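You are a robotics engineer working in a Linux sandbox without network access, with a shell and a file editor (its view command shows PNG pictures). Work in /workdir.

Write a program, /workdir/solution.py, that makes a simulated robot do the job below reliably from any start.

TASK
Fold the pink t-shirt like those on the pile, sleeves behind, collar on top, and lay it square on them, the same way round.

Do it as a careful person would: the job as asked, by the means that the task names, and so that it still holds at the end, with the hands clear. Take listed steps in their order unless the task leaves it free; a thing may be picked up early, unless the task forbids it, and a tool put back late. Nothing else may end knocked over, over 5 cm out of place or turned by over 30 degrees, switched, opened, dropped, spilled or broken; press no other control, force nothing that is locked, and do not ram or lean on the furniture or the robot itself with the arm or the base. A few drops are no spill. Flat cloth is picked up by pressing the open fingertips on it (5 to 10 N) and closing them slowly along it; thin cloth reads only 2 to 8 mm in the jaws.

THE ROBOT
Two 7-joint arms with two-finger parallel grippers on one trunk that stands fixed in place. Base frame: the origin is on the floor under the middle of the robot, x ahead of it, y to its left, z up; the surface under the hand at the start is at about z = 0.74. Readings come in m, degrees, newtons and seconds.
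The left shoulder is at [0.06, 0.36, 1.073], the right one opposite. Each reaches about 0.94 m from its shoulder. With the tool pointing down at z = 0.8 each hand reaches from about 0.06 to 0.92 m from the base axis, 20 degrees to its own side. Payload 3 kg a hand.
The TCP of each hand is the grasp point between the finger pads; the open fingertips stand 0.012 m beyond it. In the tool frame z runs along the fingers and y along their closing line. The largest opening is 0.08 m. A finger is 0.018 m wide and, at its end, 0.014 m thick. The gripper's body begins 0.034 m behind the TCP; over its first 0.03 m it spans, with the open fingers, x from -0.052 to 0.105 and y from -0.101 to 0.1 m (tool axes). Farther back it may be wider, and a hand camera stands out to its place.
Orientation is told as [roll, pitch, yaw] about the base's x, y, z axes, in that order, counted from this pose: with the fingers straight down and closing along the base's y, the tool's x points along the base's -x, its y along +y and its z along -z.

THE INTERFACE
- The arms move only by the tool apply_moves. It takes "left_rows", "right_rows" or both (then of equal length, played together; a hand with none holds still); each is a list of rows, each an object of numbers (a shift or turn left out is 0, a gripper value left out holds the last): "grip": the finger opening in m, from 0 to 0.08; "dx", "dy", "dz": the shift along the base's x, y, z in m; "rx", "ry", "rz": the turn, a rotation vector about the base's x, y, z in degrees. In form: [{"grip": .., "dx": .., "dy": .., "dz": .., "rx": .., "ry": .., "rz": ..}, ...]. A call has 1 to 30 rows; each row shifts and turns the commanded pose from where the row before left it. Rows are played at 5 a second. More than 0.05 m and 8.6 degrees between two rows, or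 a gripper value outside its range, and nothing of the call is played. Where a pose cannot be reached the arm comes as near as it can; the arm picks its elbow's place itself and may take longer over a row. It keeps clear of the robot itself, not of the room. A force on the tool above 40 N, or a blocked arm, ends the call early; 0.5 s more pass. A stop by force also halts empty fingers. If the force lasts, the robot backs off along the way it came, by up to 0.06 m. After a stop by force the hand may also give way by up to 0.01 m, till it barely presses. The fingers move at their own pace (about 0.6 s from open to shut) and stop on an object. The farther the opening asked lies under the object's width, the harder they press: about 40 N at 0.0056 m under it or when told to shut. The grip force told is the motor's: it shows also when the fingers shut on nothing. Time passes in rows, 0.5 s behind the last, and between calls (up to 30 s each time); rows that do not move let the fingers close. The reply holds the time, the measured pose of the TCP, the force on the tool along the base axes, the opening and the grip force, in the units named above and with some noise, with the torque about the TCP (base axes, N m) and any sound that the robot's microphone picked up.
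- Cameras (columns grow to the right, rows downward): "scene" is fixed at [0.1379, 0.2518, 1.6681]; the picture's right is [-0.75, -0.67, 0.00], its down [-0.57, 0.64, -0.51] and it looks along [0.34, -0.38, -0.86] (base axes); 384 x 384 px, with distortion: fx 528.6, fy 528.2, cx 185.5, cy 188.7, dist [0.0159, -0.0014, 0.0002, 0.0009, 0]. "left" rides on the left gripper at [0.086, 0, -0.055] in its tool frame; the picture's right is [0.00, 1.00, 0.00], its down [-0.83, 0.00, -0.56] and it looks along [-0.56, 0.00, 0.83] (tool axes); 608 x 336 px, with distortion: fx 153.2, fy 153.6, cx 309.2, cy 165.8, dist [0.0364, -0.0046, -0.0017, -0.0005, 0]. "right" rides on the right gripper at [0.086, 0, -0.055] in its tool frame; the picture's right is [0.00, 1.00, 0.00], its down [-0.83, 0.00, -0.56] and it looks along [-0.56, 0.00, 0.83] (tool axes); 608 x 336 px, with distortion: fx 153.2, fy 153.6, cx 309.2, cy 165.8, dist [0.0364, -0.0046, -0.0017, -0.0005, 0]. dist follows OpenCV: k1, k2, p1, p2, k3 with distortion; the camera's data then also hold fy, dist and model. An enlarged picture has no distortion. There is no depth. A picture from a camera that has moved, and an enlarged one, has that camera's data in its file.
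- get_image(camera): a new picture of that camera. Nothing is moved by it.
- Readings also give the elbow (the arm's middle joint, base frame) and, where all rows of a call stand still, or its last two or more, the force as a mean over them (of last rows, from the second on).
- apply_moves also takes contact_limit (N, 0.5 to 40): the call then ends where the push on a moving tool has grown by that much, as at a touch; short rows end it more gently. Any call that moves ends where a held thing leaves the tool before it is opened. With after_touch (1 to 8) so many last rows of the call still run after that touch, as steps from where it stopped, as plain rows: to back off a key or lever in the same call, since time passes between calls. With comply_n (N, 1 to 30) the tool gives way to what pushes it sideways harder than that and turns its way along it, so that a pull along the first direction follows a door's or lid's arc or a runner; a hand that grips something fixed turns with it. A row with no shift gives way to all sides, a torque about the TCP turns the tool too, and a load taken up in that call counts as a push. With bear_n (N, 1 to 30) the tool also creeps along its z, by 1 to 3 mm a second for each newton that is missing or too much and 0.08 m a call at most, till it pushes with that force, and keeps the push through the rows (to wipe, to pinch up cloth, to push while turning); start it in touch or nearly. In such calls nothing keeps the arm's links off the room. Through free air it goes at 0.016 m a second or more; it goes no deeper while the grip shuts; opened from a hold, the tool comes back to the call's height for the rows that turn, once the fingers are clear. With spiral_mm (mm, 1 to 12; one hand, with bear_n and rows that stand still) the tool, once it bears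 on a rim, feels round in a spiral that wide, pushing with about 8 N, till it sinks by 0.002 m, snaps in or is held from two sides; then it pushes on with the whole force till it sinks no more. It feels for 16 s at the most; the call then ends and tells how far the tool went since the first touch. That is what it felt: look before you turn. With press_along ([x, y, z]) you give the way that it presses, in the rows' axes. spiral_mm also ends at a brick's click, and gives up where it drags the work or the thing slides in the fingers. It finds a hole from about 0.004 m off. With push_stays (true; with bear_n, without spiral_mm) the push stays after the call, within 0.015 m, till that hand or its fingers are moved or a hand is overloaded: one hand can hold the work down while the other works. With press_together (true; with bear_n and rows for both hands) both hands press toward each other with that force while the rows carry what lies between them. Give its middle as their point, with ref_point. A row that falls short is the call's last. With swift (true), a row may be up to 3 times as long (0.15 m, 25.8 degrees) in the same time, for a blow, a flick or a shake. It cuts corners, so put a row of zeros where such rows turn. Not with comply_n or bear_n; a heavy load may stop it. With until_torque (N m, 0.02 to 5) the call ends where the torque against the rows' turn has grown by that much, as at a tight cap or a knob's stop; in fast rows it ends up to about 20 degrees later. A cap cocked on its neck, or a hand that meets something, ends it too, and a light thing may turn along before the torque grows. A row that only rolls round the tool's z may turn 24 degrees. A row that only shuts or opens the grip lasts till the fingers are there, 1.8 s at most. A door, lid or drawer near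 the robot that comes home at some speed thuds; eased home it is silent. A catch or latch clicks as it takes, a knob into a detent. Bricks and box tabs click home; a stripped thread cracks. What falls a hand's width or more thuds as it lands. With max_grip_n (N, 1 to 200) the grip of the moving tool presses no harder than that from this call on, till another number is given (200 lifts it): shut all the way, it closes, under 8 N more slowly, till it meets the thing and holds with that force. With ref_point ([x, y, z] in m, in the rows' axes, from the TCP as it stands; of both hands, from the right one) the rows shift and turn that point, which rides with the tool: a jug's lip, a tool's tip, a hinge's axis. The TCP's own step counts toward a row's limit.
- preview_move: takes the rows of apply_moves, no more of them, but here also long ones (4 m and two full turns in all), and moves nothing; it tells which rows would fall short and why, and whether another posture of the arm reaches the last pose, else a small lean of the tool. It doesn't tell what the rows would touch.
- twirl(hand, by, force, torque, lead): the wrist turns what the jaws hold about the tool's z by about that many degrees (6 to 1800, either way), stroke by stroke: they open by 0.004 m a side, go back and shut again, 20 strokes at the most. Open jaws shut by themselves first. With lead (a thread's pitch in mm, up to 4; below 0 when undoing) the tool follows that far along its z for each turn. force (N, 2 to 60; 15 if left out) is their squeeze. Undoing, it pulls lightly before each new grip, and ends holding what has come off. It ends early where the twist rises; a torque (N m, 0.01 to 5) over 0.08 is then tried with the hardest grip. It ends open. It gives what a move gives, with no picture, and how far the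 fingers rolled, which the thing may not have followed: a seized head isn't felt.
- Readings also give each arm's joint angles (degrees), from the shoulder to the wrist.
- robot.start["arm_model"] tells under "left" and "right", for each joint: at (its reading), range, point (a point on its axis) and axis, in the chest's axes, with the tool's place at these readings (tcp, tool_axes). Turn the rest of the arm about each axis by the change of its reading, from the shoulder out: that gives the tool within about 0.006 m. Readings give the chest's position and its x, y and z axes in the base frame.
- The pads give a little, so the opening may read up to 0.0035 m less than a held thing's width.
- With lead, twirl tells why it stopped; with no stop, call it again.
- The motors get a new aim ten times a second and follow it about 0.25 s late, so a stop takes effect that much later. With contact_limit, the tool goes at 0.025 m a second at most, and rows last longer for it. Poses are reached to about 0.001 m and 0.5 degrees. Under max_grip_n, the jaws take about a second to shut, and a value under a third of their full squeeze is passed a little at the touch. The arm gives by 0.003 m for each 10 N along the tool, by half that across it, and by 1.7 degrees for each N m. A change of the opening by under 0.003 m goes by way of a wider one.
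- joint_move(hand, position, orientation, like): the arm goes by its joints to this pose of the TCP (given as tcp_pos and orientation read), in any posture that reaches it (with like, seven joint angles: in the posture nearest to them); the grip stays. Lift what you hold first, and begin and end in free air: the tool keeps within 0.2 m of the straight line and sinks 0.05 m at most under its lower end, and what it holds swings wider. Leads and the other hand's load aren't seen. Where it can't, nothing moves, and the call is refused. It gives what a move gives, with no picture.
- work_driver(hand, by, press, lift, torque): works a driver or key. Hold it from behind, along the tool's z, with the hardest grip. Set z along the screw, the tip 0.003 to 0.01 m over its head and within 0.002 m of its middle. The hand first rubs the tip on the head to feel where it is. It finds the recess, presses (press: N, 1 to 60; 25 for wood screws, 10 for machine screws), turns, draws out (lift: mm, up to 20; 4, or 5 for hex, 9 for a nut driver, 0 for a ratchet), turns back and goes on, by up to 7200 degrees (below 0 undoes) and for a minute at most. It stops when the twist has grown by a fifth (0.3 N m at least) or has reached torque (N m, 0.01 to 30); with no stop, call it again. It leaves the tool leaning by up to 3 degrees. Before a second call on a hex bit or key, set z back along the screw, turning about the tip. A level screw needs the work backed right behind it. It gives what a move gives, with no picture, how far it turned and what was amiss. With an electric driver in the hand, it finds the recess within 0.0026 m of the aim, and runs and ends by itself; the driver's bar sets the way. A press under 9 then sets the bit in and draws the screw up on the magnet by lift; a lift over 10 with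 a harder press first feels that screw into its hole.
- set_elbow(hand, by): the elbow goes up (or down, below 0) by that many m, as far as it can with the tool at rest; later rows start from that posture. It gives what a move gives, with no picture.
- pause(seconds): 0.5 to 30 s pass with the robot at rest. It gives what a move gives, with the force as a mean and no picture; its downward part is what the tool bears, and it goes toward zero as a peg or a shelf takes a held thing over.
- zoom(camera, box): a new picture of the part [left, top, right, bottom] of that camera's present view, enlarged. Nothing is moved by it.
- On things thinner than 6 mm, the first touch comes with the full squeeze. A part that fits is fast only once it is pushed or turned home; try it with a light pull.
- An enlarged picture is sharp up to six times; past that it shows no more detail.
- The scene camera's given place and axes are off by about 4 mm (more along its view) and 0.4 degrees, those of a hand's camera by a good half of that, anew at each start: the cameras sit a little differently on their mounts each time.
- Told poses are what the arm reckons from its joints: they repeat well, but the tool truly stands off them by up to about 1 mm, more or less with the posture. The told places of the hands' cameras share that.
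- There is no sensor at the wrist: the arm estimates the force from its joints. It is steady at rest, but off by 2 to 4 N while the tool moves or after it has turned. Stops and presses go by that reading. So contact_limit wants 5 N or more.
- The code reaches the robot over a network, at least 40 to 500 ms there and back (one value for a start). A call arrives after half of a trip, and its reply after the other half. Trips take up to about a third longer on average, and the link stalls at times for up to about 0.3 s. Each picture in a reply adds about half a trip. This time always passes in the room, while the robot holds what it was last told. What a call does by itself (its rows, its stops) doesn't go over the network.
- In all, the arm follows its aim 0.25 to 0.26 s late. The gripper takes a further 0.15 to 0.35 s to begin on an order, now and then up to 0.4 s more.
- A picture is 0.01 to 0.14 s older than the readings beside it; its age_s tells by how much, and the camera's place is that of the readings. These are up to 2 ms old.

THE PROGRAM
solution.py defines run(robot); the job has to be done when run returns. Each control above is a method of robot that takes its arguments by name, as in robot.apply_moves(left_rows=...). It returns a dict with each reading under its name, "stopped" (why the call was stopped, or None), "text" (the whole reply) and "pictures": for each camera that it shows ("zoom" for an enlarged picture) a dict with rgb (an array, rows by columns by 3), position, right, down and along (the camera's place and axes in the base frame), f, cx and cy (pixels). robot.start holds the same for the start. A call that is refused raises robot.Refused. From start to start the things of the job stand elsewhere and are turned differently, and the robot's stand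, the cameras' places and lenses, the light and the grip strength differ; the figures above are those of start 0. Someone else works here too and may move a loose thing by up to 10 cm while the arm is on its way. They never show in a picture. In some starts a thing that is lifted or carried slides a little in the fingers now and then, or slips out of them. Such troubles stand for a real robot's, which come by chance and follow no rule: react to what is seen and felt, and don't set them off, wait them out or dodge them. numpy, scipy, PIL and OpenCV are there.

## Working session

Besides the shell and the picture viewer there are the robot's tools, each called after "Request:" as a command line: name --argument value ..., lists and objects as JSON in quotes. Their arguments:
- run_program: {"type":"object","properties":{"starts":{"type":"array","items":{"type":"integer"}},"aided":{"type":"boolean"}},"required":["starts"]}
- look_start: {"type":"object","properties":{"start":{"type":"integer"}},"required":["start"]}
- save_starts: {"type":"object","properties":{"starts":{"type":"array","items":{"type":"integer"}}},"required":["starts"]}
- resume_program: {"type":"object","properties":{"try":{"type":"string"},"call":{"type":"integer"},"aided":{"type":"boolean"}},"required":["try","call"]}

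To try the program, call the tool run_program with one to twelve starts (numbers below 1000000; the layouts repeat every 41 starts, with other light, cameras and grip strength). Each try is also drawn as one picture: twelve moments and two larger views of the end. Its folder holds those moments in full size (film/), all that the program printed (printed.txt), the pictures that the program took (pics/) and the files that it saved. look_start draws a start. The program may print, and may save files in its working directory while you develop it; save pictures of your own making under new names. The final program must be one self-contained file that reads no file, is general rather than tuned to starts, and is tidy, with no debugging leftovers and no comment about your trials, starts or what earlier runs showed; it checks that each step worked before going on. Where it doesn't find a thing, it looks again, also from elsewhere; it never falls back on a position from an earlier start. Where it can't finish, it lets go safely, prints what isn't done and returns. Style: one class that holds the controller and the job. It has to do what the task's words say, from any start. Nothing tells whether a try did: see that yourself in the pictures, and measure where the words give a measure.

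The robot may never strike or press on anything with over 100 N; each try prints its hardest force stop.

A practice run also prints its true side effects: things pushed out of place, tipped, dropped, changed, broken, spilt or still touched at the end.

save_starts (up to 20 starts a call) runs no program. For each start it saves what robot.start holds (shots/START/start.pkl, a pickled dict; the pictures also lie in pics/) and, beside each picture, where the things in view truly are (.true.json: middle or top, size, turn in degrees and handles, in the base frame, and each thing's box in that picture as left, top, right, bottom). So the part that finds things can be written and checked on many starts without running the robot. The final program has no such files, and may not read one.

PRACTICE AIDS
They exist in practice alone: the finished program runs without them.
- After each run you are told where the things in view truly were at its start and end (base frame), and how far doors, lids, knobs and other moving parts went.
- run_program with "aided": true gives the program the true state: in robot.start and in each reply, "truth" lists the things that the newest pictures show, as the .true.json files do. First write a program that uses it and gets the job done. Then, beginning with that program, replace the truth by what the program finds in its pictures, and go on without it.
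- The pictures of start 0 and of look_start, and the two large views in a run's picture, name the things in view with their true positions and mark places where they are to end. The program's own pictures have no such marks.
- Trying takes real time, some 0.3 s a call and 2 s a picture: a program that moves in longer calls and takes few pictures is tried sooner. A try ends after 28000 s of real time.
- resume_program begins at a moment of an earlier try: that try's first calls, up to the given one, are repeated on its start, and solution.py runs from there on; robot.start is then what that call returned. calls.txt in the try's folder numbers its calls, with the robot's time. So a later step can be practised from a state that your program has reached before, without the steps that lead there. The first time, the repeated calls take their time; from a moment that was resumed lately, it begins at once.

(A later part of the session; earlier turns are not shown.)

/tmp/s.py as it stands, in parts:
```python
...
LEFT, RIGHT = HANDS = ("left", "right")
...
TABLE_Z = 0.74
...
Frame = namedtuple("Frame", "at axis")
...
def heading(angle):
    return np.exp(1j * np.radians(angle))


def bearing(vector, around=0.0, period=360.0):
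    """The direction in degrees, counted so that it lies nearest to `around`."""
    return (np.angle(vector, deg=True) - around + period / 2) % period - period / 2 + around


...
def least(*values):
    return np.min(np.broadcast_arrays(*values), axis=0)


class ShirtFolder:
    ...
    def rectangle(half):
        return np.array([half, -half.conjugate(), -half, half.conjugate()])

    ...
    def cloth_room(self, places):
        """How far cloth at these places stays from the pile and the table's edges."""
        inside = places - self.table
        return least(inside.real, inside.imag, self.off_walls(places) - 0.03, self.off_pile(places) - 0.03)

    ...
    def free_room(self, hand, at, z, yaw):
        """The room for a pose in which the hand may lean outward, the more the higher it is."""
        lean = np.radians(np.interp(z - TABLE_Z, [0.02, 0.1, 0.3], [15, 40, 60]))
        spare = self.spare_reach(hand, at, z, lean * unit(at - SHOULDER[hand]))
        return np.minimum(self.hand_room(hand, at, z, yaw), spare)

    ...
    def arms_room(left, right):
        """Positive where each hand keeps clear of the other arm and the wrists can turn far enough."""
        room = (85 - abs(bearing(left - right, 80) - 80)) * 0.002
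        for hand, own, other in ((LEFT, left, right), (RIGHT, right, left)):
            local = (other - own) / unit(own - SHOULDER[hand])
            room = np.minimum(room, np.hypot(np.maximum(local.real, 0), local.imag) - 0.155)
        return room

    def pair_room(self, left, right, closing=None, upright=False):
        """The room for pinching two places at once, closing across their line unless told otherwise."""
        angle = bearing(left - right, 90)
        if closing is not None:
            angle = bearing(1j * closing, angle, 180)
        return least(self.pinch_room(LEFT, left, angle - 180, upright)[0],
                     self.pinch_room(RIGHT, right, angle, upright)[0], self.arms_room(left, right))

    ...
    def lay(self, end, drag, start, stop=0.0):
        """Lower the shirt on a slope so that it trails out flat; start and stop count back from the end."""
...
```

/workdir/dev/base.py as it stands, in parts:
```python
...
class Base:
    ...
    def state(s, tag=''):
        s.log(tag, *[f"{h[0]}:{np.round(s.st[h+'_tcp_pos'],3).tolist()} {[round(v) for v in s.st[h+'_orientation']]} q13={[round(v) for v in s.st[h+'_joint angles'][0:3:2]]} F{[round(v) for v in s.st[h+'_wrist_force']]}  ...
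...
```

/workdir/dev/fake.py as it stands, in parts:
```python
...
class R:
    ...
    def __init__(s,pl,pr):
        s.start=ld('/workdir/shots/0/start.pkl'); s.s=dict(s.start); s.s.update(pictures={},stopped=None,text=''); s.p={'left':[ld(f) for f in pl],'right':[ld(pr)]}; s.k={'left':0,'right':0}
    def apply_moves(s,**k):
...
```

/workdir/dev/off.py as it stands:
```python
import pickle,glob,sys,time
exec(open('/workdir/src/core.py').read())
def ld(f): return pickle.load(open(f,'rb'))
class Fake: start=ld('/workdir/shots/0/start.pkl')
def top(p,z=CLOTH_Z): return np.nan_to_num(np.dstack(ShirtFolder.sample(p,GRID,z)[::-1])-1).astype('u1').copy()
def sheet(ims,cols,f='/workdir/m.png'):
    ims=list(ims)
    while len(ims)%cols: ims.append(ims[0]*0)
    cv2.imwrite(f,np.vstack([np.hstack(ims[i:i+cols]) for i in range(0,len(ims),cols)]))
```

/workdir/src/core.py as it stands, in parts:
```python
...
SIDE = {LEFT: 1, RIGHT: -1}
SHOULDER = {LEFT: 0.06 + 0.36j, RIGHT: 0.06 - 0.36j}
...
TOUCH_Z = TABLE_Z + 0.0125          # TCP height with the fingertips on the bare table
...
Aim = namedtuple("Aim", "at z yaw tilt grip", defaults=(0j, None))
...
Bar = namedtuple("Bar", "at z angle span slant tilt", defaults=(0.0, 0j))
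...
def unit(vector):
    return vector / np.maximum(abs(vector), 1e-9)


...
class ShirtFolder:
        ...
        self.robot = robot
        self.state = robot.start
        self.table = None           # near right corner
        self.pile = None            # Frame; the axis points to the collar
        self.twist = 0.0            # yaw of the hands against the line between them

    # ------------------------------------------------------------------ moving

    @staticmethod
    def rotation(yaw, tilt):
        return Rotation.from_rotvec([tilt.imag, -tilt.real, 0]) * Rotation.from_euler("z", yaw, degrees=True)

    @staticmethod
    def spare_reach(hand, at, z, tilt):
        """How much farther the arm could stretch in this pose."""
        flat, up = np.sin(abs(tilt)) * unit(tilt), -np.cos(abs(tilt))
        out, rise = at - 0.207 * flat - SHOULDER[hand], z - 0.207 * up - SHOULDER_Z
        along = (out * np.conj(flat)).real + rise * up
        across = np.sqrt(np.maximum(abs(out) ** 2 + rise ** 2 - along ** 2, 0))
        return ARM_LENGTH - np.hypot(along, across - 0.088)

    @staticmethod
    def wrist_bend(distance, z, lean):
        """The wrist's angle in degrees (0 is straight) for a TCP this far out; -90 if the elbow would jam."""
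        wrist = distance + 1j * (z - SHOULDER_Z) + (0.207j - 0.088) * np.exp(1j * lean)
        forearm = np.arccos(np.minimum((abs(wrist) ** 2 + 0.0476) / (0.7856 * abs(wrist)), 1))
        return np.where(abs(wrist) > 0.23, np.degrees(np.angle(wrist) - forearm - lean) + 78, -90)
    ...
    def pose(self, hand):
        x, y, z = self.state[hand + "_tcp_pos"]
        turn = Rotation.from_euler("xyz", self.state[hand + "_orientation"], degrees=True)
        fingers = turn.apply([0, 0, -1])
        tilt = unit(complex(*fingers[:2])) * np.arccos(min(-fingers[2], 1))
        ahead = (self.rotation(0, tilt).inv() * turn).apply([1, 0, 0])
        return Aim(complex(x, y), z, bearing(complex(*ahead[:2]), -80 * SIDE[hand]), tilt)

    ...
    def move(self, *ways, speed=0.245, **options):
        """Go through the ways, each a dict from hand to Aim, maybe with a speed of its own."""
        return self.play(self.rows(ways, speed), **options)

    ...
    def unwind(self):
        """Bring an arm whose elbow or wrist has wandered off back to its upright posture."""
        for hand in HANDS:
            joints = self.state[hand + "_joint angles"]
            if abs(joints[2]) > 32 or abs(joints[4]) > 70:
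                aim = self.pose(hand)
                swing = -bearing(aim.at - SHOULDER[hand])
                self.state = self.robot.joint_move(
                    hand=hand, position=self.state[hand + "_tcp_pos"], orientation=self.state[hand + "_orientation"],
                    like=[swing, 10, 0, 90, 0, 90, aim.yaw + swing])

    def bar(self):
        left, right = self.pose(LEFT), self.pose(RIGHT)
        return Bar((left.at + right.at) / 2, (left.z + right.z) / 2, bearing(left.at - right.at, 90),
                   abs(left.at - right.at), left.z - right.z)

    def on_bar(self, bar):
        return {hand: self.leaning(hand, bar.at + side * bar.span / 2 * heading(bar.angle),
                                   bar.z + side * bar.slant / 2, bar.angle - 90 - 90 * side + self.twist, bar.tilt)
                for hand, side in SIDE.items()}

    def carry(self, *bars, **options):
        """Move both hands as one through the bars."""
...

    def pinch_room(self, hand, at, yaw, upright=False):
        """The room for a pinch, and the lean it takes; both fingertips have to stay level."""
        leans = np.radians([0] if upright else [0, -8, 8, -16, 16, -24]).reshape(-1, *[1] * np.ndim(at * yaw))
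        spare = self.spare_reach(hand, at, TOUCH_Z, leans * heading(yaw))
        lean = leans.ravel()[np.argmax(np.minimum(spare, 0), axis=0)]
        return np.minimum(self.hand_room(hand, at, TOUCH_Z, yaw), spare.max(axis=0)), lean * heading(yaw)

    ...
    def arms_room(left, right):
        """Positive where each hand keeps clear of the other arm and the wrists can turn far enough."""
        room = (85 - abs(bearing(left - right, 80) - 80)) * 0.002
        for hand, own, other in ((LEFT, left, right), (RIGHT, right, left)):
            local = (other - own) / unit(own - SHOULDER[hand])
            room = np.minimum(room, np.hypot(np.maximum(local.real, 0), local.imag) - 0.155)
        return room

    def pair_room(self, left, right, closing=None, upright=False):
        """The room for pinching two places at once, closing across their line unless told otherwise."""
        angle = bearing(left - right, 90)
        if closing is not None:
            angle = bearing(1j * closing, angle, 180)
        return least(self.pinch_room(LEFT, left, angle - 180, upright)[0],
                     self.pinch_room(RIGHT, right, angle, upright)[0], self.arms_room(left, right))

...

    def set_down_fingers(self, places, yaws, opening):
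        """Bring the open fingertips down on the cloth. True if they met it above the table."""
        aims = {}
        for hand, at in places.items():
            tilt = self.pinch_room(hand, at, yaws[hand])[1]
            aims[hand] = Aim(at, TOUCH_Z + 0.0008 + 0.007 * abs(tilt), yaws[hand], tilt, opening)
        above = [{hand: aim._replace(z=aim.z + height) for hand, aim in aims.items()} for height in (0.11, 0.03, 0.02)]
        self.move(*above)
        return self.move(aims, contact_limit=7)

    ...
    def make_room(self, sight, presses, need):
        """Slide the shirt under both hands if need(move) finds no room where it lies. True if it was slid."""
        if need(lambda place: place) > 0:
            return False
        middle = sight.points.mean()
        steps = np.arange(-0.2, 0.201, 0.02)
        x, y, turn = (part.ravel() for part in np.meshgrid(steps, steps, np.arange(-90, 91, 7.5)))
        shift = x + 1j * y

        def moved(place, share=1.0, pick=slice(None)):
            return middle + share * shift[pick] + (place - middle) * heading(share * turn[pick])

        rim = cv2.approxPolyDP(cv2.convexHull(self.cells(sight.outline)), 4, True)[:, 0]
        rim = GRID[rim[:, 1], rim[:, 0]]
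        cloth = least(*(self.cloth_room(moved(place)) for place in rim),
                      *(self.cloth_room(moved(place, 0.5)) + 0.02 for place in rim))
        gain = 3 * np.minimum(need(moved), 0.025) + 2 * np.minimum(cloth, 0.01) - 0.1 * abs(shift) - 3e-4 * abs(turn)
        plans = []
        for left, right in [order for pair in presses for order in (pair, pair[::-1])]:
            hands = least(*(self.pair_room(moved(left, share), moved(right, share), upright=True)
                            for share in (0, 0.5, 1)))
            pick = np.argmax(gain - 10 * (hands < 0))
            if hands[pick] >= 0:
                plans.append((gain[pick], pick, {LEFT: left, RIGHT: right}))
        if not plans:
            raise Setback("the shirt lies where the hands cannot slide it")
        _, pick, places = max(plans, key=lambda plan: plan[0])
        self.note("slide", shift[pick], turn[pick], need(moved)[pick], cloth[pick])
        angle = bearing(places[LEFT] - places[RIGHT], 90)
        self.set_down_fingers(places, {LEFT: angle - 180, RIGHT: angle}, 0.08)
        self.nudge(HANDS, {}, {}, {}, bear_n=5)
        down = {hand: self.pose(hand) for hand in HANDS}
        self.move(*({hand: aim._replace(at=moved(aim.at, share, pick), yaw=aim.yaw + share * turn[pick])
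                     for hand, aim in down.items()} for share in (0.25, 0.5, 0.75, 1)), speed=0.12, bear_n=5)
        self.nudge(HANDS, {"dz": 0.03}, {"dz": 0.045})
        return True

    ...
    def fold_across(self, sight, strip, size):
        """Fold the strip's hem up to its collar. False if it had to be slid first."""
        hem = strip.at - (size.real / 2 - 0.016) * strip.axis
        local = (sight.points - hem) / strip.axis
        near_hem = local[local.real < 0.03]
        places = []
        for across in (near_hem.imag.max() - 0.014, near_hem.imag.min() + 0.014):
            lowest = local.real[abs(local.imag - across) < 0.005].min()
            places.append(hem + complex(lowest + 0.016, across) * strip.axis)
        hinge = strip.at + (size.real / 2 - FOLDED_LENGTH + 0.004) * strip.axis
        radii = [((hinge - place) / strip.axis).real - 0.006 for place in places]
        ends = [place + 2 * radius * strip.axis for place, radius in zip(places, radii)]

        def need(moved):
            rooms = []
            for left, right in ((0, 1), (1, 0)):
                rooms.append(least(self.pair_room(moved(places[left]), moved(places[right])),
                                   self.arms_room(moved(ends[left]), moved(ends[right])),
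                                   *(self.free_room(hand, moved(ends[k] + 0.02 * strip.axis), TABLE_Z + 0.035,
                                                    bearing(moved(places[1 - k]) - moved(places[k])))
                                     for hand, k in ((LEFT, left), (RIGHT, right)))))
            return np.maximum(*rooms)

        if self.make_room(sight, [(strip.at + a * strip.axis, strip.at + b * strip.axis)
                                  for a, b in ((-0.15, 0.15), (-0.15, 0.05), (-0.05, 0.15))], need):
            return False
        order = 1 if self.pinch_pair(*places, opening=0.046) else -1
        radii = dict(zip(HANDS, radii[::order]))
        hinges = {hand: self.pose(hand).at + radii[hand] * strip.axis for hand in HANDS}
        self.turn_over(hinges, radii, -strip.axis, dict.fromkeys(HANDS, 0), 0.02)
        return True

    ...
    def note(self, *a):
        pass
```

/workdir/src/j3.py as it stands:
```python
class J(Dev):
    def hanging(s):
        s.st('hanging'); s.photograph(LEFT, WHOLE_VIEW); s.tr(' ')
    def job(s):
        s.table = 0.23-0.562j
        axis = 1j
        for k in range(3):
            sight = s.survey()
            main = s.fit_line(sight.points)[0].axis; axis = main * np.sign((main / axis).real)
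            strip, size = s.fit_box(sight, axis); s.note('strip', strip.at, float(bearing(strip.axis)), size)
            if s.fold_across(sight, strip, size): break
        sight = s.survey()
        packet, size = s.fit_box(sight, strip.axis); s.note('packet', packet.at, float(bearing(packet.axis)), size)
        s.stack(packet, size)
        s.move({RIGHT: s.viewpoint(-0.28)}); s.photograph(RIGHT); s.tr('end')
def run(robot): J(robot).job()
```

```bash
cd /workdir && cat > dev/lay.py <<'EOF'
LAY={0:(0.232-0.61j,0.465-0.25j,14),1:(0.228-0.61j,0.456-0.338j,10),10:(0.282-0.71j,0.497-0.38j,-6),11:(0.232-0.66j,0.491-0.269j,15),2:(0.228-0.71j,0.472-0.436j,7),3:(0.23-0.666j,0.423-0.375j,7),4:(0.428-0.658j,0.621-0.269j,21),5:(0.332-0.606j,0.56-0.294j,21),6:(0.436-0.66j,0.703-0.289j,28),7:(0.23-0.562j,0.405-0.248j,-16),8:(0.434-0.658j,0.721-0.42j,24),9:(0.332-0.562j,0.559-0.196j,13)}
def folder(k):
    s=ShirtFolder(Fake); s.table=LAY[k][0]; s.pile=Frame(LAY[k][1],heading(LAY[k][2])); return s
EOF
cat > dev/e11.py <<'EOF'
exec(open('/workdir/dev/off.py').read()); exec(open('/workdir/dev/lay.py').read())
x,y,a=(p.ravel() for p in np.meshgrid(np.arange(.3,.95,.01),np.arange(-.2,.45,.01),np.arange(-180,180,7.5)))
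c=x+1j*y; ax=heading(a)
for k in LAY:
    s=folder(k); out=[]
    for stroke in (0.45,0.36,0.28):
        P=lambda q:c+q*ax
        cloth=least(*(s.cloth_room(P(q)) for q in s.rectangle(stroke/2+.02+.105j)))+0.01
        best=-1+0*x
        for sg in(1,-1):
            l,r=P(-stroke/2+.087j*sg),P(-stroke/2-.087j*sg); le,re=P(stroke/2+.087j*sg),P(stroke/2-.087j*sg)
            ang=bearing(l-r,90)
            best=np.maximum(best,least(s.pair_room(l,r),s.arms_room(le,re),s.free_room(LEFT,le,TABLE_Z+.035,ang-180),s.free_room(RIGHT,re,TABLE_Z+.035,ang),cloth))
        for m in ((a>-45)&(a<90),(a>90)|(a<-135)):
            i=np.argmax(best-10*~m); out.append(f'{best[i]:.3f}@{c[i]:.2f},{a[i]:.0f}')
    print(k,*out)
EOF
python3 dev/e11.py
```

```text
0 0.019@0.54-0.01j,-22 0.006@0.55+0.03j,172 0.019@0.57+0.11j,8 0.019@0.54+0.05j,165 0.019@0.55+0.17j,0 0.019@0.56+0.11j,165
1 0.019@0.53-0.05j,-15 0.019@0.55+0.00j,-180 0.019@0.50+0.10j,38 0.019@0.53+0.05j,158 0.019@0.58+0.09j,0 0.019@0.47+0.08j,-142
10 0.019@0.58+0.04j,-15 0.019@0.55+0.00j,-180 0.019@0.52+0.00j,-22 0.019@0.52+0.00j,158 0.019@0.61-0.04j,-15 0.019@0.52+0.00j,158
11 0.019@0.54-0.02j,-15 0.014@0.55+0.03j,-180 0.019@0.57+0.11j,8 0.019@0.55+0.07j,-180 0.019@0.58+0.09j,0 0.019@0.56+0.11j,165
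2 0.019@0.53-0.05j,-15 0.019@0.55+0.00j,-180 0.019@0.50+0.09j,38 0.019@0.51-0.02j,-158 0.019@0.55-0.09j,0 0.019@0.47+0.08j,-142
3 0.019@0.54-0.04j,-15 0.019@0.55+0.00j,-180 0.019@0.50+0.09j,38 0.019@0.51+0.00j,158 0.019@0.56-0.05j,-22 0.019@0.47+0.08j,-142
4 -0.023@0.66+0.22j,-30 -0.036@0.64+0.23j,142 0.016@0.65+0.05j,-8 -0.004@0.62+0.01j,-180 0.019@0.63+0.09j,0 0.019@0.60+0.10j,-180
5 0.019@0.59+0.02j,0 0.003@0.57+0.00j,-180 0.019@0.57+0.11j,8 0.019@0.55+0.07j,-180 0.019@0.58+0.09j,0 0.019@0.56+0.11j,165
6 -0.024@0.65+0.00j,0 -0.043@0.65+0.24j,142 0.010@0.66+0.11j,-15 -0.011@0.65+0.23j,150 0.019@0.63+0.09j,0 0.019@0.62+0.11j,172
7 0.018@0.54+0.01j,-30 0.001@0.56+0.15j,150 0.019@0.58+0.13j,-8 0.019@0.54+0.05j,158 0.019@0.60+0.09j,0 0.019@0.56+0.11j,165
8 -0.024@0.65+0.00j,0 -0.041@0.63+0.17j,135 0.017@0.65+0.00j,0 -0.004@0.62-0.01j,-180 0.019@0.64+0.00j,-15 0.019@0.62-0.02j,-180
9 0.016@0.61+0.12j,-15 -0.004@0.57+0.03j,-180 0.019@0.61+0.12j,-8 0.016@0.58+0.19j,165 0.019@0.55+0.17j,0 0.019@0.55+0.17j,-180
```

```bash
cd /workdir && python3 - <<'EOF'
s=open('src/core.py').read()
s=s.replace('''        steps = np.arange(-0.2, 0.201, 0.02)
        x, y, turn = (part.ravel() for part in np.meshgrid(steps, steps, np.arange(-90, 91, 7.5)))''','''        x, y, turn = (part.ravel() for part in np.meshgrid(
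            np.arange(-0.2, 0.201, 0.0125), np.arange(-0.32, 0.321, 0.02), np.arange(-105, 106, 7.5)))''')
open('src/core.py','w').write(s)
EOF
cat src/core.py src/dev.py src/j3.py > solution.py && python3 dev/fake.py runs/016_start7/v09_survey_r.pkl runs/017_start7/v03_survey_l.pkl | head -4;python3 dev/fake.py runs/016_start7/v09_survey_r.pkl runs/017_start7/v05_survey_l.pkl | head -4; cat runs/017_start7/calls.txt | sed -n 54,64p
```

```text
[3 t=2 w=0] survey v01 area 0.097 table (0.23-0.562j) pile (0.406-0.249j) -16.0
[3 t=2 w=0] strip (0.515+0.289j) 79.922 (0.491+0.208j)
[3 t=2 w=1] slide (0.025-0.2j) 60.0 -0.005 0.08
[11 t=17 w=1] survey v03 area 0.097 table (0.23-0.562j) pile (0.406-0.249j) -16.0
[3 t=2 w=0] survey v01 area 0.098 table (0.23-0.562j) pile (0.406-0.249j) -16.0
[3 t=2 w=0] strip (0.516+0.208j) 117.106 (0.493+0.209j)
[3 t=2 w=1] slide (0.038-0.1j) 22.5 -0.005 0.09
[11 t=16 w=1] survey v03 area 0.098 table (0.23-0.562j) pile (0.406-0.249j) -16.0
54 140.5 s apply_moves
55 142.5 s apply_moves
56 146.8 s apply_moves
57 147.1 s zoom
58 147.7 s zoom
59 155.6 s apply_moves
60 157.3 s apply_moves
61 159.3 s apply_moves
62 163.7 s apply_moves
```

```bash
cd /workdir && python3 - <<'EOF'
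import pickle
st=pickle.load(open('shots/0/start.pkl','rb'))
for h in('left','right'):
    m=st['arm_model'][h]; print([j['range'] for j in m['joints']] if 'joints' in m else m)
s=open('src/core.py').read()
s=s.replace('''            hands = least(*(self.pair_room(moved(left, share), moved(right, share), upright=True)
                            for share in (0, 0.5, 1)))''','''            hands = least(*(self.pair_room(moved(left, share), moved(right, share)) for share in (0, 0.5, 1)))''')
s=s.replace('''{LEFT: angle - 180, RIGHT: angle}, 0.08)
''','''{LEFT: angle - 180, RIGHT: angle}, 0.045)
''')
s=s.replace('''        self.move(*({hand: aim._replace(at=moved(aim.at, share, pick), yaw=aim.yaw + share * turn[pick])
                     for hand, aim in down.items()} for share in (0.25, 0.5, 0.75, 1)), speed=0.12, bear_n=5)''','''        self.move(*({hand: self.touching(hand, moved(aim.at, share, pick), aim.yaw + share * turn[pick])._replace(z=aim.z)
                     for hand, aim in down.items()} for share in (0.25, 0.5, 0.75, 1)), speed=0.12, bear_n=5)''')
s=s.replace('''        aims = {}
        for hand, at in places.items():
            tilt = self.pinch_room(hand, at, yaws[hand])[1]
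            aims[hand] = Aim(at, TOUCH_Z + 0.0008 + 0.007 * abs(tilt), yaws[hand], tilt, opening)
''','''        aims = {hand: self.touching(hand, at, yaws[hand])._replace(grip=opening) for hand, at in places.items()}
''')
s=s.replace('''    def set_down_fingers(''','''    def touching(self, hand, at, yaw):
        tilt = self.pinch_room(hand, at, yaw)[1]
        return Aim(at, TOUCH_Z + 0.0008 + 0.007 * abs(tilt), yaw, tilt)

    def set_down_fingers(''')
s=s.replace('def pinch_room(self, hand, at, yaw, upright=False)','def pinch_room(self, hand, at, yaw)').replace('np.radians([0] if upright else [0, -8, 8, -16, 16, -24])','np.radians([0, -8, 8, -16, 16, -24])')
s=s.replace('closing=None, upright=False','closing=None').replace('angle - 180, upright)','angle - 180)').replace('right, angle, upright)','right, angle)')
s=s.replace('''((-0.15, 0.15), (-0.15, 0.05), (-0.05, 0.15))], need)''','''((-0.15, 0.15), (-0.15, 0.05), (-0.05, 0.15),
                                               (-0.11 - 0.06j, 0.11 + 0.06j), (-0.11 + 0.06j, 0.11 - 0.06j))], need)''')
open('src/core.py','w').write(s)
EOF
cat src/core.py src/dev.py src/j3.py > solution.py && python3 dev/fake.py runs/016_start7/v09_survey_r.pkl runs/017_start7/v03_survey_l.pkl | head -4
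```

```text
{'at': [1.58, -14.89, 0.08, 146.15, 0.12, 48.63, 1.74], 'range': [[-164.0, 164.0], [-99.0, 99.0], [-164.0, 164.0], [6.0, 174.0], [-164.0, 164.0], [-33.0, 179.0], [-209.0, 119.0]], 'point': [[0.06, 0.36, 0.0], [0.06, 0.36, 0.0], [-0.0212, 0.3622, 0.3054], [0.0585, 0.3599, 0.3266], [0.4015, 0.3501, 0.1354], [0.4015, 0.3501, 0.1354], [0.4896, 0.3475, 0.0286]], 'axis': [[0.0, 0.0, -1.0], [0.0276, 0.9996, 0.0], [0.2569, -0.0071, -0.9664], [0.029, 0.9996, 0.0004], [-0.7515, 0.0215, 0.6594], [0.0276, 0.9996, -0.0012], [-0.0019, 0.0012, 1.0]], 'slides': [False, False, False, False, False, False, False], 'tcp': [0.4898, 0.3474, -0.0714], 'tool_axes': [[-1.0, -0.0027, -0.0019], [-0.0027, 1.0, -0.0013], [0.0019, -0.0012, -1.0]]}
{'at': [15.23, 4.31, 5.15, 117.71, -0.47, 57.89, 20.58], 'range': [[-164.0, 164.0], [-99.0, 99.0], [-164.0, 164.0], [6.0, 174.0], [-164.0, 164.0], [-33.0, 179.0], [-209.0, 119.0]], 'point': [[0.06, -0.36, 0.0], [0.06, -0.36, 0.0], [0.0829, -0.3538, 0.3151], [0.16, -0.3251, 0.3089], [0.506, -0.1957, 0.1754], [0.506, -0.1957, 0.1754], [0.5886, -0.1647, 0.0686]], 'axis': [[0.0, 0.0, 1.0], [-0.2627, 0.9649, 0.0], [0.0725, 0.0197, 0.9972], [-0.348, 0.9375, 0.0067], [0.7938, 0.2985, -0.5299], [-0.352, 0.936, -0.0001], [0.0019, 0.0005, -1.0]], 'slides': [False, False, False, False, False, False, False], 'tcp': [0.5887, -0.1646, -0.0314], 'tool_axes': [[-1.0, -0.0005, -0.0019], [-0.0005, 1.0, 0.0005], [0.0019, 0.0005, -1.0]]}
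[3 t=2 w=0] survey v01 area 0.097 table (0.23-0.562j) pile (0.406-0.249j) -16.0
[3 t=2 w=0] strip (0.515+0.289j) 79.922 (0.491+0.208j)
[3 t=2 w=2] slide (0.025-0.28j) -97.5 0.001 0.051
[11 t=19 w=2] survey v03 area 0.097 table (0.23-0.562j) pile (0.406-0.249j) -16.0
```

```bash
cd /workdir && cat > src/j4.py <<'EOF'
class J(Dev):
    def job(s):
        for c in (0.55+0j, 0.55+0.2j):
            for span in (0.17, 0.25, 0.33):
                for sg in (-1, 1):
                    s.move(s.on_bar(Bar(c, 0.87, 90, span)))
                    for hand in HANDS:
                        aim = s.pose(hand); sw = -bearing(aim.at - SHOULDER[hand]) * SIDE[hand]
                        try: s.state = s.robot.joint_move(hand=hand, position=s.state[hand + "_tcp_pos"], orientation=s.state[hand + "_orientation"], like=[sw, 10, 0, 90, 0, 60, SIDE[hand] * aim.yaw + sw])
                        except s.robot.Refused as e: s.note('refused', str(e)[:80])
                    out = []
                    for k in range(0, 12):
                        th = 90 + sg * 10 * k
                        try: s.carry(Bar(c, 0.87, th, span))
                        except Setback: out.append('X'); break
                        q = [s.state[h + '_joint angles'][2] for h in HANDS]
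                        out.append(f"{th}:{(s.arms_room(s.pose(LEFT).at, s.pose(RIGHT).at) + .155) * 1000:.0f}({q[0]:.0f},{q[1]:.0f})")
                        if max(map(abs, q)) > 45: break
                    s.note(c, span, *out, s.state['left_elbow'])
                    s.carry(Bar(c, 0.87, 90, span))
def run(robot): J(robot).job()
EOF
sed -i 's/room = (85 - abs(bearing(left - right, 80) - 80)) \* 0.002/room = (105 - abs(bearing(left - right, 90) - 90)) * 0.01/' src/core.py
cat src/core.py src/dev.py src/j4.py > solution.py
```

```text
(no output)
```

Request:
run_program --starts '[0]' --aided true

```text
start 0: the program crashed; ended at 148 s after 125 calls; force stops 0; side effects: none; picture: runs/018_start0/film.png
truly, at the start (base frame, m): pink t-shirt middle [0.51, 0.083, 0.765], its own corners (two of the hem, then the upper outer ends) [[0.428, 0.056, 0.742], [0.518, 0.051, 0.754], [0.459, 0.171, 0.741], [0.517, 0.008, 0.741]], the middle of its top edge [0.547, 0.186, 0.743], 19% lying open; folded pink t-shirt middle [0.464, -0.249, 0.792], turned -76.0 degrees; folded pink t-shirt middle [0.47, -0.249, 0.771], turned -75.0 degrees; folded pink t-shirt middle [0.475, -0.242, 0.75], turned -78.0 degrees
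truly, at the end (base frame, m): pink t-shirt middle [0.51, 0.083, 0.765], its own corners (two of the hem, then the upper outer ends) [[0.428, 0.056, 0.742], [0.518, 0.051, 0.754], [0.459, 0.171, 0.741], [0.517, 0.008, 0.741]], the middle of its top edge [0.547, 0.186, 0.743], 19% lying open; folded pink t-shirt middle [0.464, -0.249, 0.792], turned -76.0 degrees; folded pink t-shirt middle [0.475, -0.242, 0.75], turned -78.0 degrees; folded pink t-shirt middle [0.47, -0.249, 0.771], turned -75.0 degrees
Traceback (most recent call last):
  File "solution.py", line 811, in run
    def run(robot): J(robot).job()
                    ~~~~~~~~~~~~^^
  File "solution.py", line 810, in job
    s.carry(Bar(c, 0.87, 90, span))
    ~~~~~~~^^^^^^^^^^^^^^^^^^^^^^^^
  File "solution.py", line 199, in carry
    return self.move(*ways, **options)
           ~~~~~~~~~^^^^^^^^^^^^^^^^^^
  File "solution.py", line 165, in move
    return self.play(self.rows(ways, speed), **options)
           ~~~~~~~~~^^^^^^^^^^^^^^^^^^^^^^^^^^^^^^^^^^^
  File "solution.py", line 160, in play
    raise Setback(stopped or "a pose was out of reach")
<run_path>.Setback: stopped in row 7 (left hand): the arm was blocked (arm near the other arm); the commanded pose is now the measured one
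```

```bash
cd /workdir && cut -c1-330 runs/018_start0/log.txt
```

```text
[11 t=14 w=10] (0.55+0j) 0.17 90:170(30,31) 80:170(31,30) 70:170(32,28) 60:170(34,27) 50:167(34,26) 40:158(36,25) 30:146(37,24) 20:130(53,23) [0.338, 0.363, 1.2441]
[23 t=27 w=21] STOP  ['left hand out of reach, approached as far as the arm can: row 1 (row 1: the arm would meet the other arm; short by 0.006 m and 4.0 degrees)']
[23 t=27 w=21] (0.55+0j) 0.17 90:170(30,30) 100:171(30,31) 110:170(28,32) 120:169(27,33) 130:168(26,34) 140:159(25,36) 150:146(24,37) X [0.2092, 0.291, 1.3549]
[38 t=43 w=35] (0.55+0j) 0.25 90:249(36,38) 80:250(37,38) 70:251(38,38) 60:248(38,37) 50:242(39,36) 40:227(40,36) 30:209(41,35) 20:185(41,34) 10:156(42,32) 0:126(45,30) -10:93(46,28) [0.353, 0.305, 1.2069]
[54 t=61 w=50] STOP  ['left hand out of reach, approached as far as the arm can: row 2 (row 2: the arm would meet the other arm; short by 0.006 m and 3.0 degrees)']
[54 t=61 w=50] (0.55+0j) 0.25 90:250(38,36) 100:250(37,36) 110:249(36,39) 120:249(36,39) 130:241(35,40) 140:228(35,41) 150:208(34,41) 160:184(33,42) 170:157(31,43) 180:127(30,44) 190:94(28,45) X [0.212, 0.265, 1.3461]
[70 t=79 w=66] (0.55+0j) 0.33 90:330(37,38) 80:331(37,37) 70:330(37,38) 60:326(38,38) 50:314(38,39) 40:291(39,39) 30:266(40,40) 20:234(40,39) 10:198(41,38) 0:159(42,36) -10:117(42,34) -20:73(43,31) [0.3579, 0.2609, 1.1629]
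[86 t=97 w=80] (0.55+0j) 0.33 90:329(36,37) 100:331(36,37) 110:330(37,37) 120:326(37,38) 130:313(38,38) 140:291(38,39) 150:266(38,40) 160:234(38,40) 170:199(37,41) 180:158(35,42) 190:118(33,42) 200:73(30,43) [0.205, 0.2619, 1.3488]
[96 t=113 w=93] (0.55+0.2j) 0.17 90:169(6,2) 80:171(7,-0) 70:167(8,-2) 60:159(23,-3) 50:147(39,-4) 40:131(54,-6) [0.2639, 0.457, 1.308]
[108 t=127 w=104] STOP  ['left hand out of reach, approached as far as the arm can: row 1 (row 1: the arm would meet the other arm; short by 0.004 m and 3.0 degrees)']
[108 t=127 w=104] (0.55+0.2j) 0.17 90:170(7,1) 100:170(6,3) 110:171(5,5) 120:169(5,7) 130:170(5,8) 140:168(5,10) 150:163(5,12) X [0.1559, 0.3341, 1.384]
[124 t=145 w=122] (0.55+0.2j) 0.25 90:249(6,1) 80:248(7,-0) 70:242(8,-2) 60:227(10,-3) 50:208(12,-4) 40:185(13,-5) 30:159(15,-6) 20:127(17,-8) 10:97(19,-9) 0:62(2,-10) -10:28(4,-12) -20:6(6,-13) [0.2839, 0.3012, 1.303]
[125 t=148 w=125] STOP stopped in row 7 (left hand): the arm was blocked (arm near the other arm); the commanded pose is now the meas []
```

```bash
cd /workdir && python3 - <<'EOF'
s=open('src/core.py').read()
old=s[s.index('    @staticmethod\n    def arms_room'):s.index('    def pair_room')]
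new='''    @staticmethod
    def arms_room(left, right):
        """Positive where each hand keeps clear of the other wrist and forearm, and can turn far enough."""
        room = (98 - abs(bearing(left - right, 90) - 90)) * 0.004
        for hand, own, other in ((LEFT, left, right), (RIGHT, right, left)):
            local = (other - own) / unit(own - SHOULDER[hand])
            room = least(room, 2 * (abs(local - np.clip(local.real, -0.1, 0)) - 0.163),
                         abs(local - np.minimum(local.real, 0)) - 0.08)
        return room

'''
s=s.replace(old,new)
old=s[s.index('            joints = self.state[hand + "_joint angles"]\n'):s.index('    def bar(self)')]
new='''            aim = self.pose(hand)
            out = unit(aim.at - SHOULDER[hand])
            elbow = (complex(*self.state[hand + "_elbow"][:2]) - SHOULDER[hand]) / out
            if abs(elbow.imag) > 0.08 or abs(self.state[hand + "_joint angles"][4]) > 70:
                swing = -SIDE[hand] * bearing(out)
                self.state = self.robot.joint_move(
                    hand=hand, position=self.state[hand + "_tcp_pos"], orientation=self.state[hand + "_orientation"],
                    like=[swing, 10, 0, 90, 0, 90, SIDE[hand] * aim.yaw + swing])

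'''
s=s.replace(old,new)
s=s.replace('''        for across in (near_hem.imag.max() - 0.014, near_hem.imag.min() + 0.014):
''','''        middle, half = (near_hem.imag.max() + near_hem.imag.min()) / 2, max(np.ptp(near_hem.imag) / 2 - 0.014, 0.086)
        for across in (middle + half, middle - half):
''').replace("lowest = local.real[abs(local.imag - across) < 0.005].min()","lowest = local.real[abs(local.imag - across) < 0.012].min()")
open('src/core.py','w').write(s)
EOF
cat src/core.py src/dev.py src/j3.py > solution.py && python3 dev/fake.py runs/016_start7/v09_survey_r.pkl runs/017_start7/v03_survey_l.pkl | head -4
```

```text
[3 t=2 w=0] survey v01 area 0.097 table (0.23-0.562j) pile (0.406-0.249j) -16.0
[3 t=2 w=0] strip (0.515+0.289j) 79.922 (0.491+0.208j)
[3 t=2 w=2] slide (0.013-0.28j) -105.0 0.013 0.038
[11 t=19 w=2] survey v03 area 0.097 table (0.23-0.562j) pile (0.406-0.249j) -16.0
```

Request:
resume_program --try "017_start7" --call 50 --aided true

```text
start 7: the program ran to its end; ended at 227 s after 39 calls; force stops 0; side effects: none; picture: runs/019_start7/film.png
truly, at the start (base frame, m): pink t-shirt middle [0.408, 0.096, 0.765], its own corners (two of the hem, then the upper outer ends) [[0.324, 0.077, 0.742], [0.413, 0.063, 0.754], [0.364, 0.188, 0.741], [0.408, 0.021, 0.741]], the middle of its top edge [0.453, 0.196, 0.743], 19% lying open; folded pink t-shirt middle [0.41, -0.244, 0.792], turned -104.0 degrees; folded pink t-shirt middle [0.41, -0.259, 0.771], turned -103.0 degrees; folded pink t-shirt middle [0.417, -0.252, 0.75], turned -105.0 degrees
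truly, at the end (base frame, m): pink t-shirt middle [0.423, -0.257, 0.8], its own corners (two of the hem, then the upper outer ends) [[0.617, -0.322, 0.746], [0.59, -0.28, 0.742], [0.376, -0.21, 0.805], [0.416, -0.334, 0.812]], the middle of its top edge [0.217, -0.209, 0.739], 42% lying open
```

```bash
cd /workdir && grep -v " OC " runs/019_start7/log.txt | cut -c1-250 ; python3 dev/big.py 3 0.64 0.0016 runs/019_start7/v*survey_l.pkl $(ls runs/019_start7/v*job_r.pkl | sed 's/$/@0.82/')
```

```text
[3 t=131 w=3] survey v01 area 0.097 table (0.23-0.562j) pile (0.406-0.248j) -14.0
[3 t=131 w=3] strip (0.516+0.289j) 79.973 (0.491+0.208j)
[3 t=131 w=5] slide (0.013-0.28j) -105.0 0.014 0.036
[5 t=141 w=36] STOP stopped in row 1 (left hand): the force on the tool changed by as much as was asked; the commanded pose now li []
[11 t=154 w=96] survey v03 area 0.097 table (0.23-0.562j) pile (0.406-0.248j) -16.0
[11 t=154 w=96] strip (0.528+0.007j) 156.073 (0.492+0.208j)
[11 t=154 w=98] slide -0.02j 15.0 -0.01 0.023
[13 t=164 w=117] STOP stopped in row 1 (right hand): the force on the tool changed by as much as was asked; the commanded pose now l []
[19 t=173 w=151] survey v05 area 0.098 table (0.23-0.562j) pile (0.406-0.248j) -14.0
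[19 t=173 w=151] strip (0.527-0.014j) 170.721 (0.494+0.209j)
[19 t=173 w=153] slide 0j 0.0 -0.009 0.028
[21 t=184 w=173] STOP stopped in row 1 (right hand): the force on the tool changed by as much as was asked; the commanded pose now l []
[27 t=193 w=209] survey v07 area 0.098 table (0.23-0.562j) pile (0.406-0.249j) -14.0
[27 t=193 w=209] packet (0.528-0.014j) 170.682 (0.493+0.209j)
[30 t=201 w=231] pinch l:[0.5699,0.1701,1.2694] [0,18,0] q[12,8,5,114] F[-1,0,0] o=0.0796 r:[0.7577,-0.0516,0.7545] [0,0,81] q[18,8,-10,52] F[-1,-1,2] o=0.0022
[32 t=209 w=269] hanging l:[0.57,0.1703,1.2693] [0,18,0] q[12,8,5,114] F[0,0,1] o=0.0796 r:[0.6921,-0.3192,1.3335] [-6,-2,76] q[1,4,-1,98] F[0,-1,-1] o=0.0022
```

View /workdir/m.png

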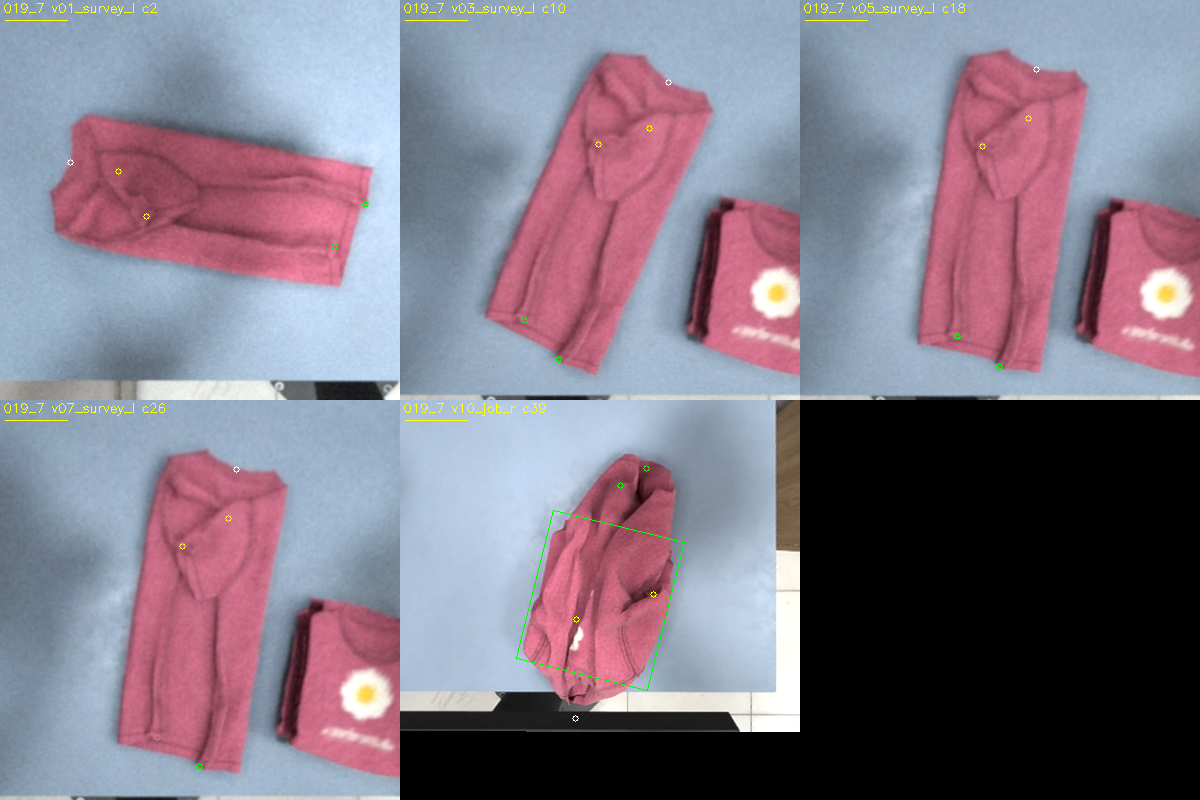

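```bash
cd /workdir && sed -i 's/axis = 1j/axis = 1/' src/j3.py && cat src/core.py src/dev.py src/j3.py > solution.py && sed -n 59,62p runs/019_start7/calls.txt
```

```text
59 153.6 s apply_moves
60 153.9 s zoom
61 154.3 s zoom
62 161.6 s apply_moves
```

Request:
resume_program --try "019_start7" --call 61 --aided true

```text
start 7: the program crashed; ended at 212 s after 19 calls; force stops 0; side effects: class tee is still touched; picture: runs/020_start7/film.png
truly, at the start (base frame, m): pink t-shirt middle [0.408, 0.096, 0.765], its own corners (two of the hem, then the upper outer ends) [[0.324, 0.077, 0.742], [0.413, 0.063, 0.754], [0.364, 0.188, 0.741], [0.408, 0.021, 0.741]], the middle of its top edge [0.453, 0.196, 0.743], 19% lying open; folded pink t-shirt middle [0.41, -0.244, 0.792], turned -104.0 degrees; folded pink t-shirt middle [0.41, -0.259, 0.771], turned -103.0 degrees; folded pink t-shirt middle [0.417, -0.252, 0.75], turned -105.0 degrees
truly, at the end (base frame, m): pink t-shirt middle [0.578, -0.305, 0.995], its own corners (two of the hem, then the upper outer ends) [[0.627, -0.265, 0.823], [0.527, -0.331, 0.841], [0.586, -0.29, 0.988], [0.547, -0.319, 1.033]], the middle of its top edge [0.585, -0.284, 0.888], 10% lying open; folded pink t-shirt middle [0.41, -0.244, 0.792], turned -104.0 degrees; folded pink t-shirt middle [0.41, -0.259, 0.771], turned -103.0 degrees; folded pink t-shirt middle [0.417, -0.252, 0.75], turned -105.0 degrees
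Traceback (most recent call last):
  File "solution.py", line 809, in run
    def run(robot): J(robot).job()
                    ~~~~~~~~~~~~^^
  File "solution.py", line 807, in job
    s.stack(packet, size)
    ~~~~~~~^^^^^^^^^^^^^^
  File "solution.py", line 752, in stack
    self.move(*({hand: self.leaning(hand, goal + back * self.pile.axis, PILE_Z + height, yaw,
    ~~~~~~~~~^^^^^^^^^^^^^^^^^^^^^^^^^^^^^^^^^^^^^^^^^^^^^^^^^^^^^^^^^^^^^^^^^^^^^^^^^^^^^^^^
  File "solution.py", line 165, in move
    return self.play(self.rows(ways, speed), **options)
           ~~~~~~~~~^^^^^^^^^^^^^^^^^^^^^^^^^^^^^^^^^^^
  File "solution.py", line 160, in play
    raise Setback(stopped or "a pose was out of reach")
<run_path>.Setback: a pose was out of reach
```

```bash
cd /workdir && cat runs/020_start7/log.txt | cut -c1-250 ; python3 dev/big.py 3 0.5 0.00125 runs/020_start7/v*survey_l.pkl $(ls runs/020_start7/v*job_r.pkl | sed 's/$/@0.82/')
```

```text
[3 t=156 w=3] survey v01 area 0.097 table (0.23-0.562j) pile (0.406-0.248j) -14.0
[3 t=156 w=3]   OC [[0.287,0.07,0.756],[0.35,0.125,0.755],[0.657,-0.076,0.749],[0.632,0.007,0.753]] N [0.731, -0.106, 0.742] top 0.777 open 0.54
[3 t=156 w=3] strip (0.528+0.007j) -23.926 (0.492+0.208j)
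[5 t=163 w=14] STOP stopped in row 1 (right hand): the force on the tool changed by as much as was asked; the commanded pose now l []
[6 t=165 w=26] pinch l:[0.3662,0.1712,0.7562] [0,0,-118] q[28,0,-15,1] F[0,-1,6] o=0.0034 r:[0.2835,0.0174,0.7566] [0,0,62] q[46,9,-21,11] F[0,-1,7] o=0.0033
[6 t=165 w=26]   OC [[0.268,0.051,0.76],[0.338,0.137,0.754],[0.645,-0.064,0.749],[0.618,0.018,0.753]] N [0.719, -0.095, 0.742] top 0.777 open 0.52
[12 t=184 w=121] survey v03 area 0.053 table (0.23-0.562j) pile (0.406-0.249j) -16.0
[12 t=184 w=121]   OC [[0.763,-0.157,0.742],[0.78,-0.064,0.742],[0.647,-0.066,0.747],[0.625,0.015,0.751]] N [0.72, -0.096, 0.742] top 0.774 open 0.29
[12 t=184 w=121] packet (0.668-0.056j) -24.278 (0.268+0.218j)
[14 t=191 w=137] STOP stopped in row 1 (right hand): the force on the tool changed by as much as was asked; the commanded pose now l []
[15 t=197 w=189] pinch l:[0.5693,0.1703,1.2703] [0,18,0] q[-27,59,-8,114] F[2,2,-1] o=0.08 r:[0.5594,-0.0061,0.7597] [0,0,66] q[27,8,-10,29] F[0,-1,6] o=0.0066
[15 t=197 w=189]   OC [[0.745,-0.151,0.742],[0.764,-0.052,0.742],[0.63,-0.057,0.747],[0.608,0.022,0.75]] N [0.705, -0.087, 0.742] top 0.779 open 0.28
[17 t=206 w=255] hanging l:[0.5694,0.1702,1.2703] [0,18,0] q[-27,59,-8,114] F[2,-1,0] o=0.08 r:[0.5819,-0.3,1.108] [0,0,-106] q[12,-5,0,66] F[1,-4,0] o=0.0061
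[18 t=206 w=258]   OC [[0.571,-0.241,0.831],[0.578,-0.346,0.848],[0.574,-0.288,0.995],[0.579,-0.336,1.04]] N [0.566, -0.282, 0.895] top 1.119 open 0.1
[19 t=212 w=305] STOP  ['right hand out of reach, approached as far as the arm can: row 8 (row 8: joint 2, 7 at its end (1 is at the shoulder); short by 0.002 m and 8.0 degrees)']ls: cannot access 'runs/020_start7/v*job_r.pkl': No such file or directory
```

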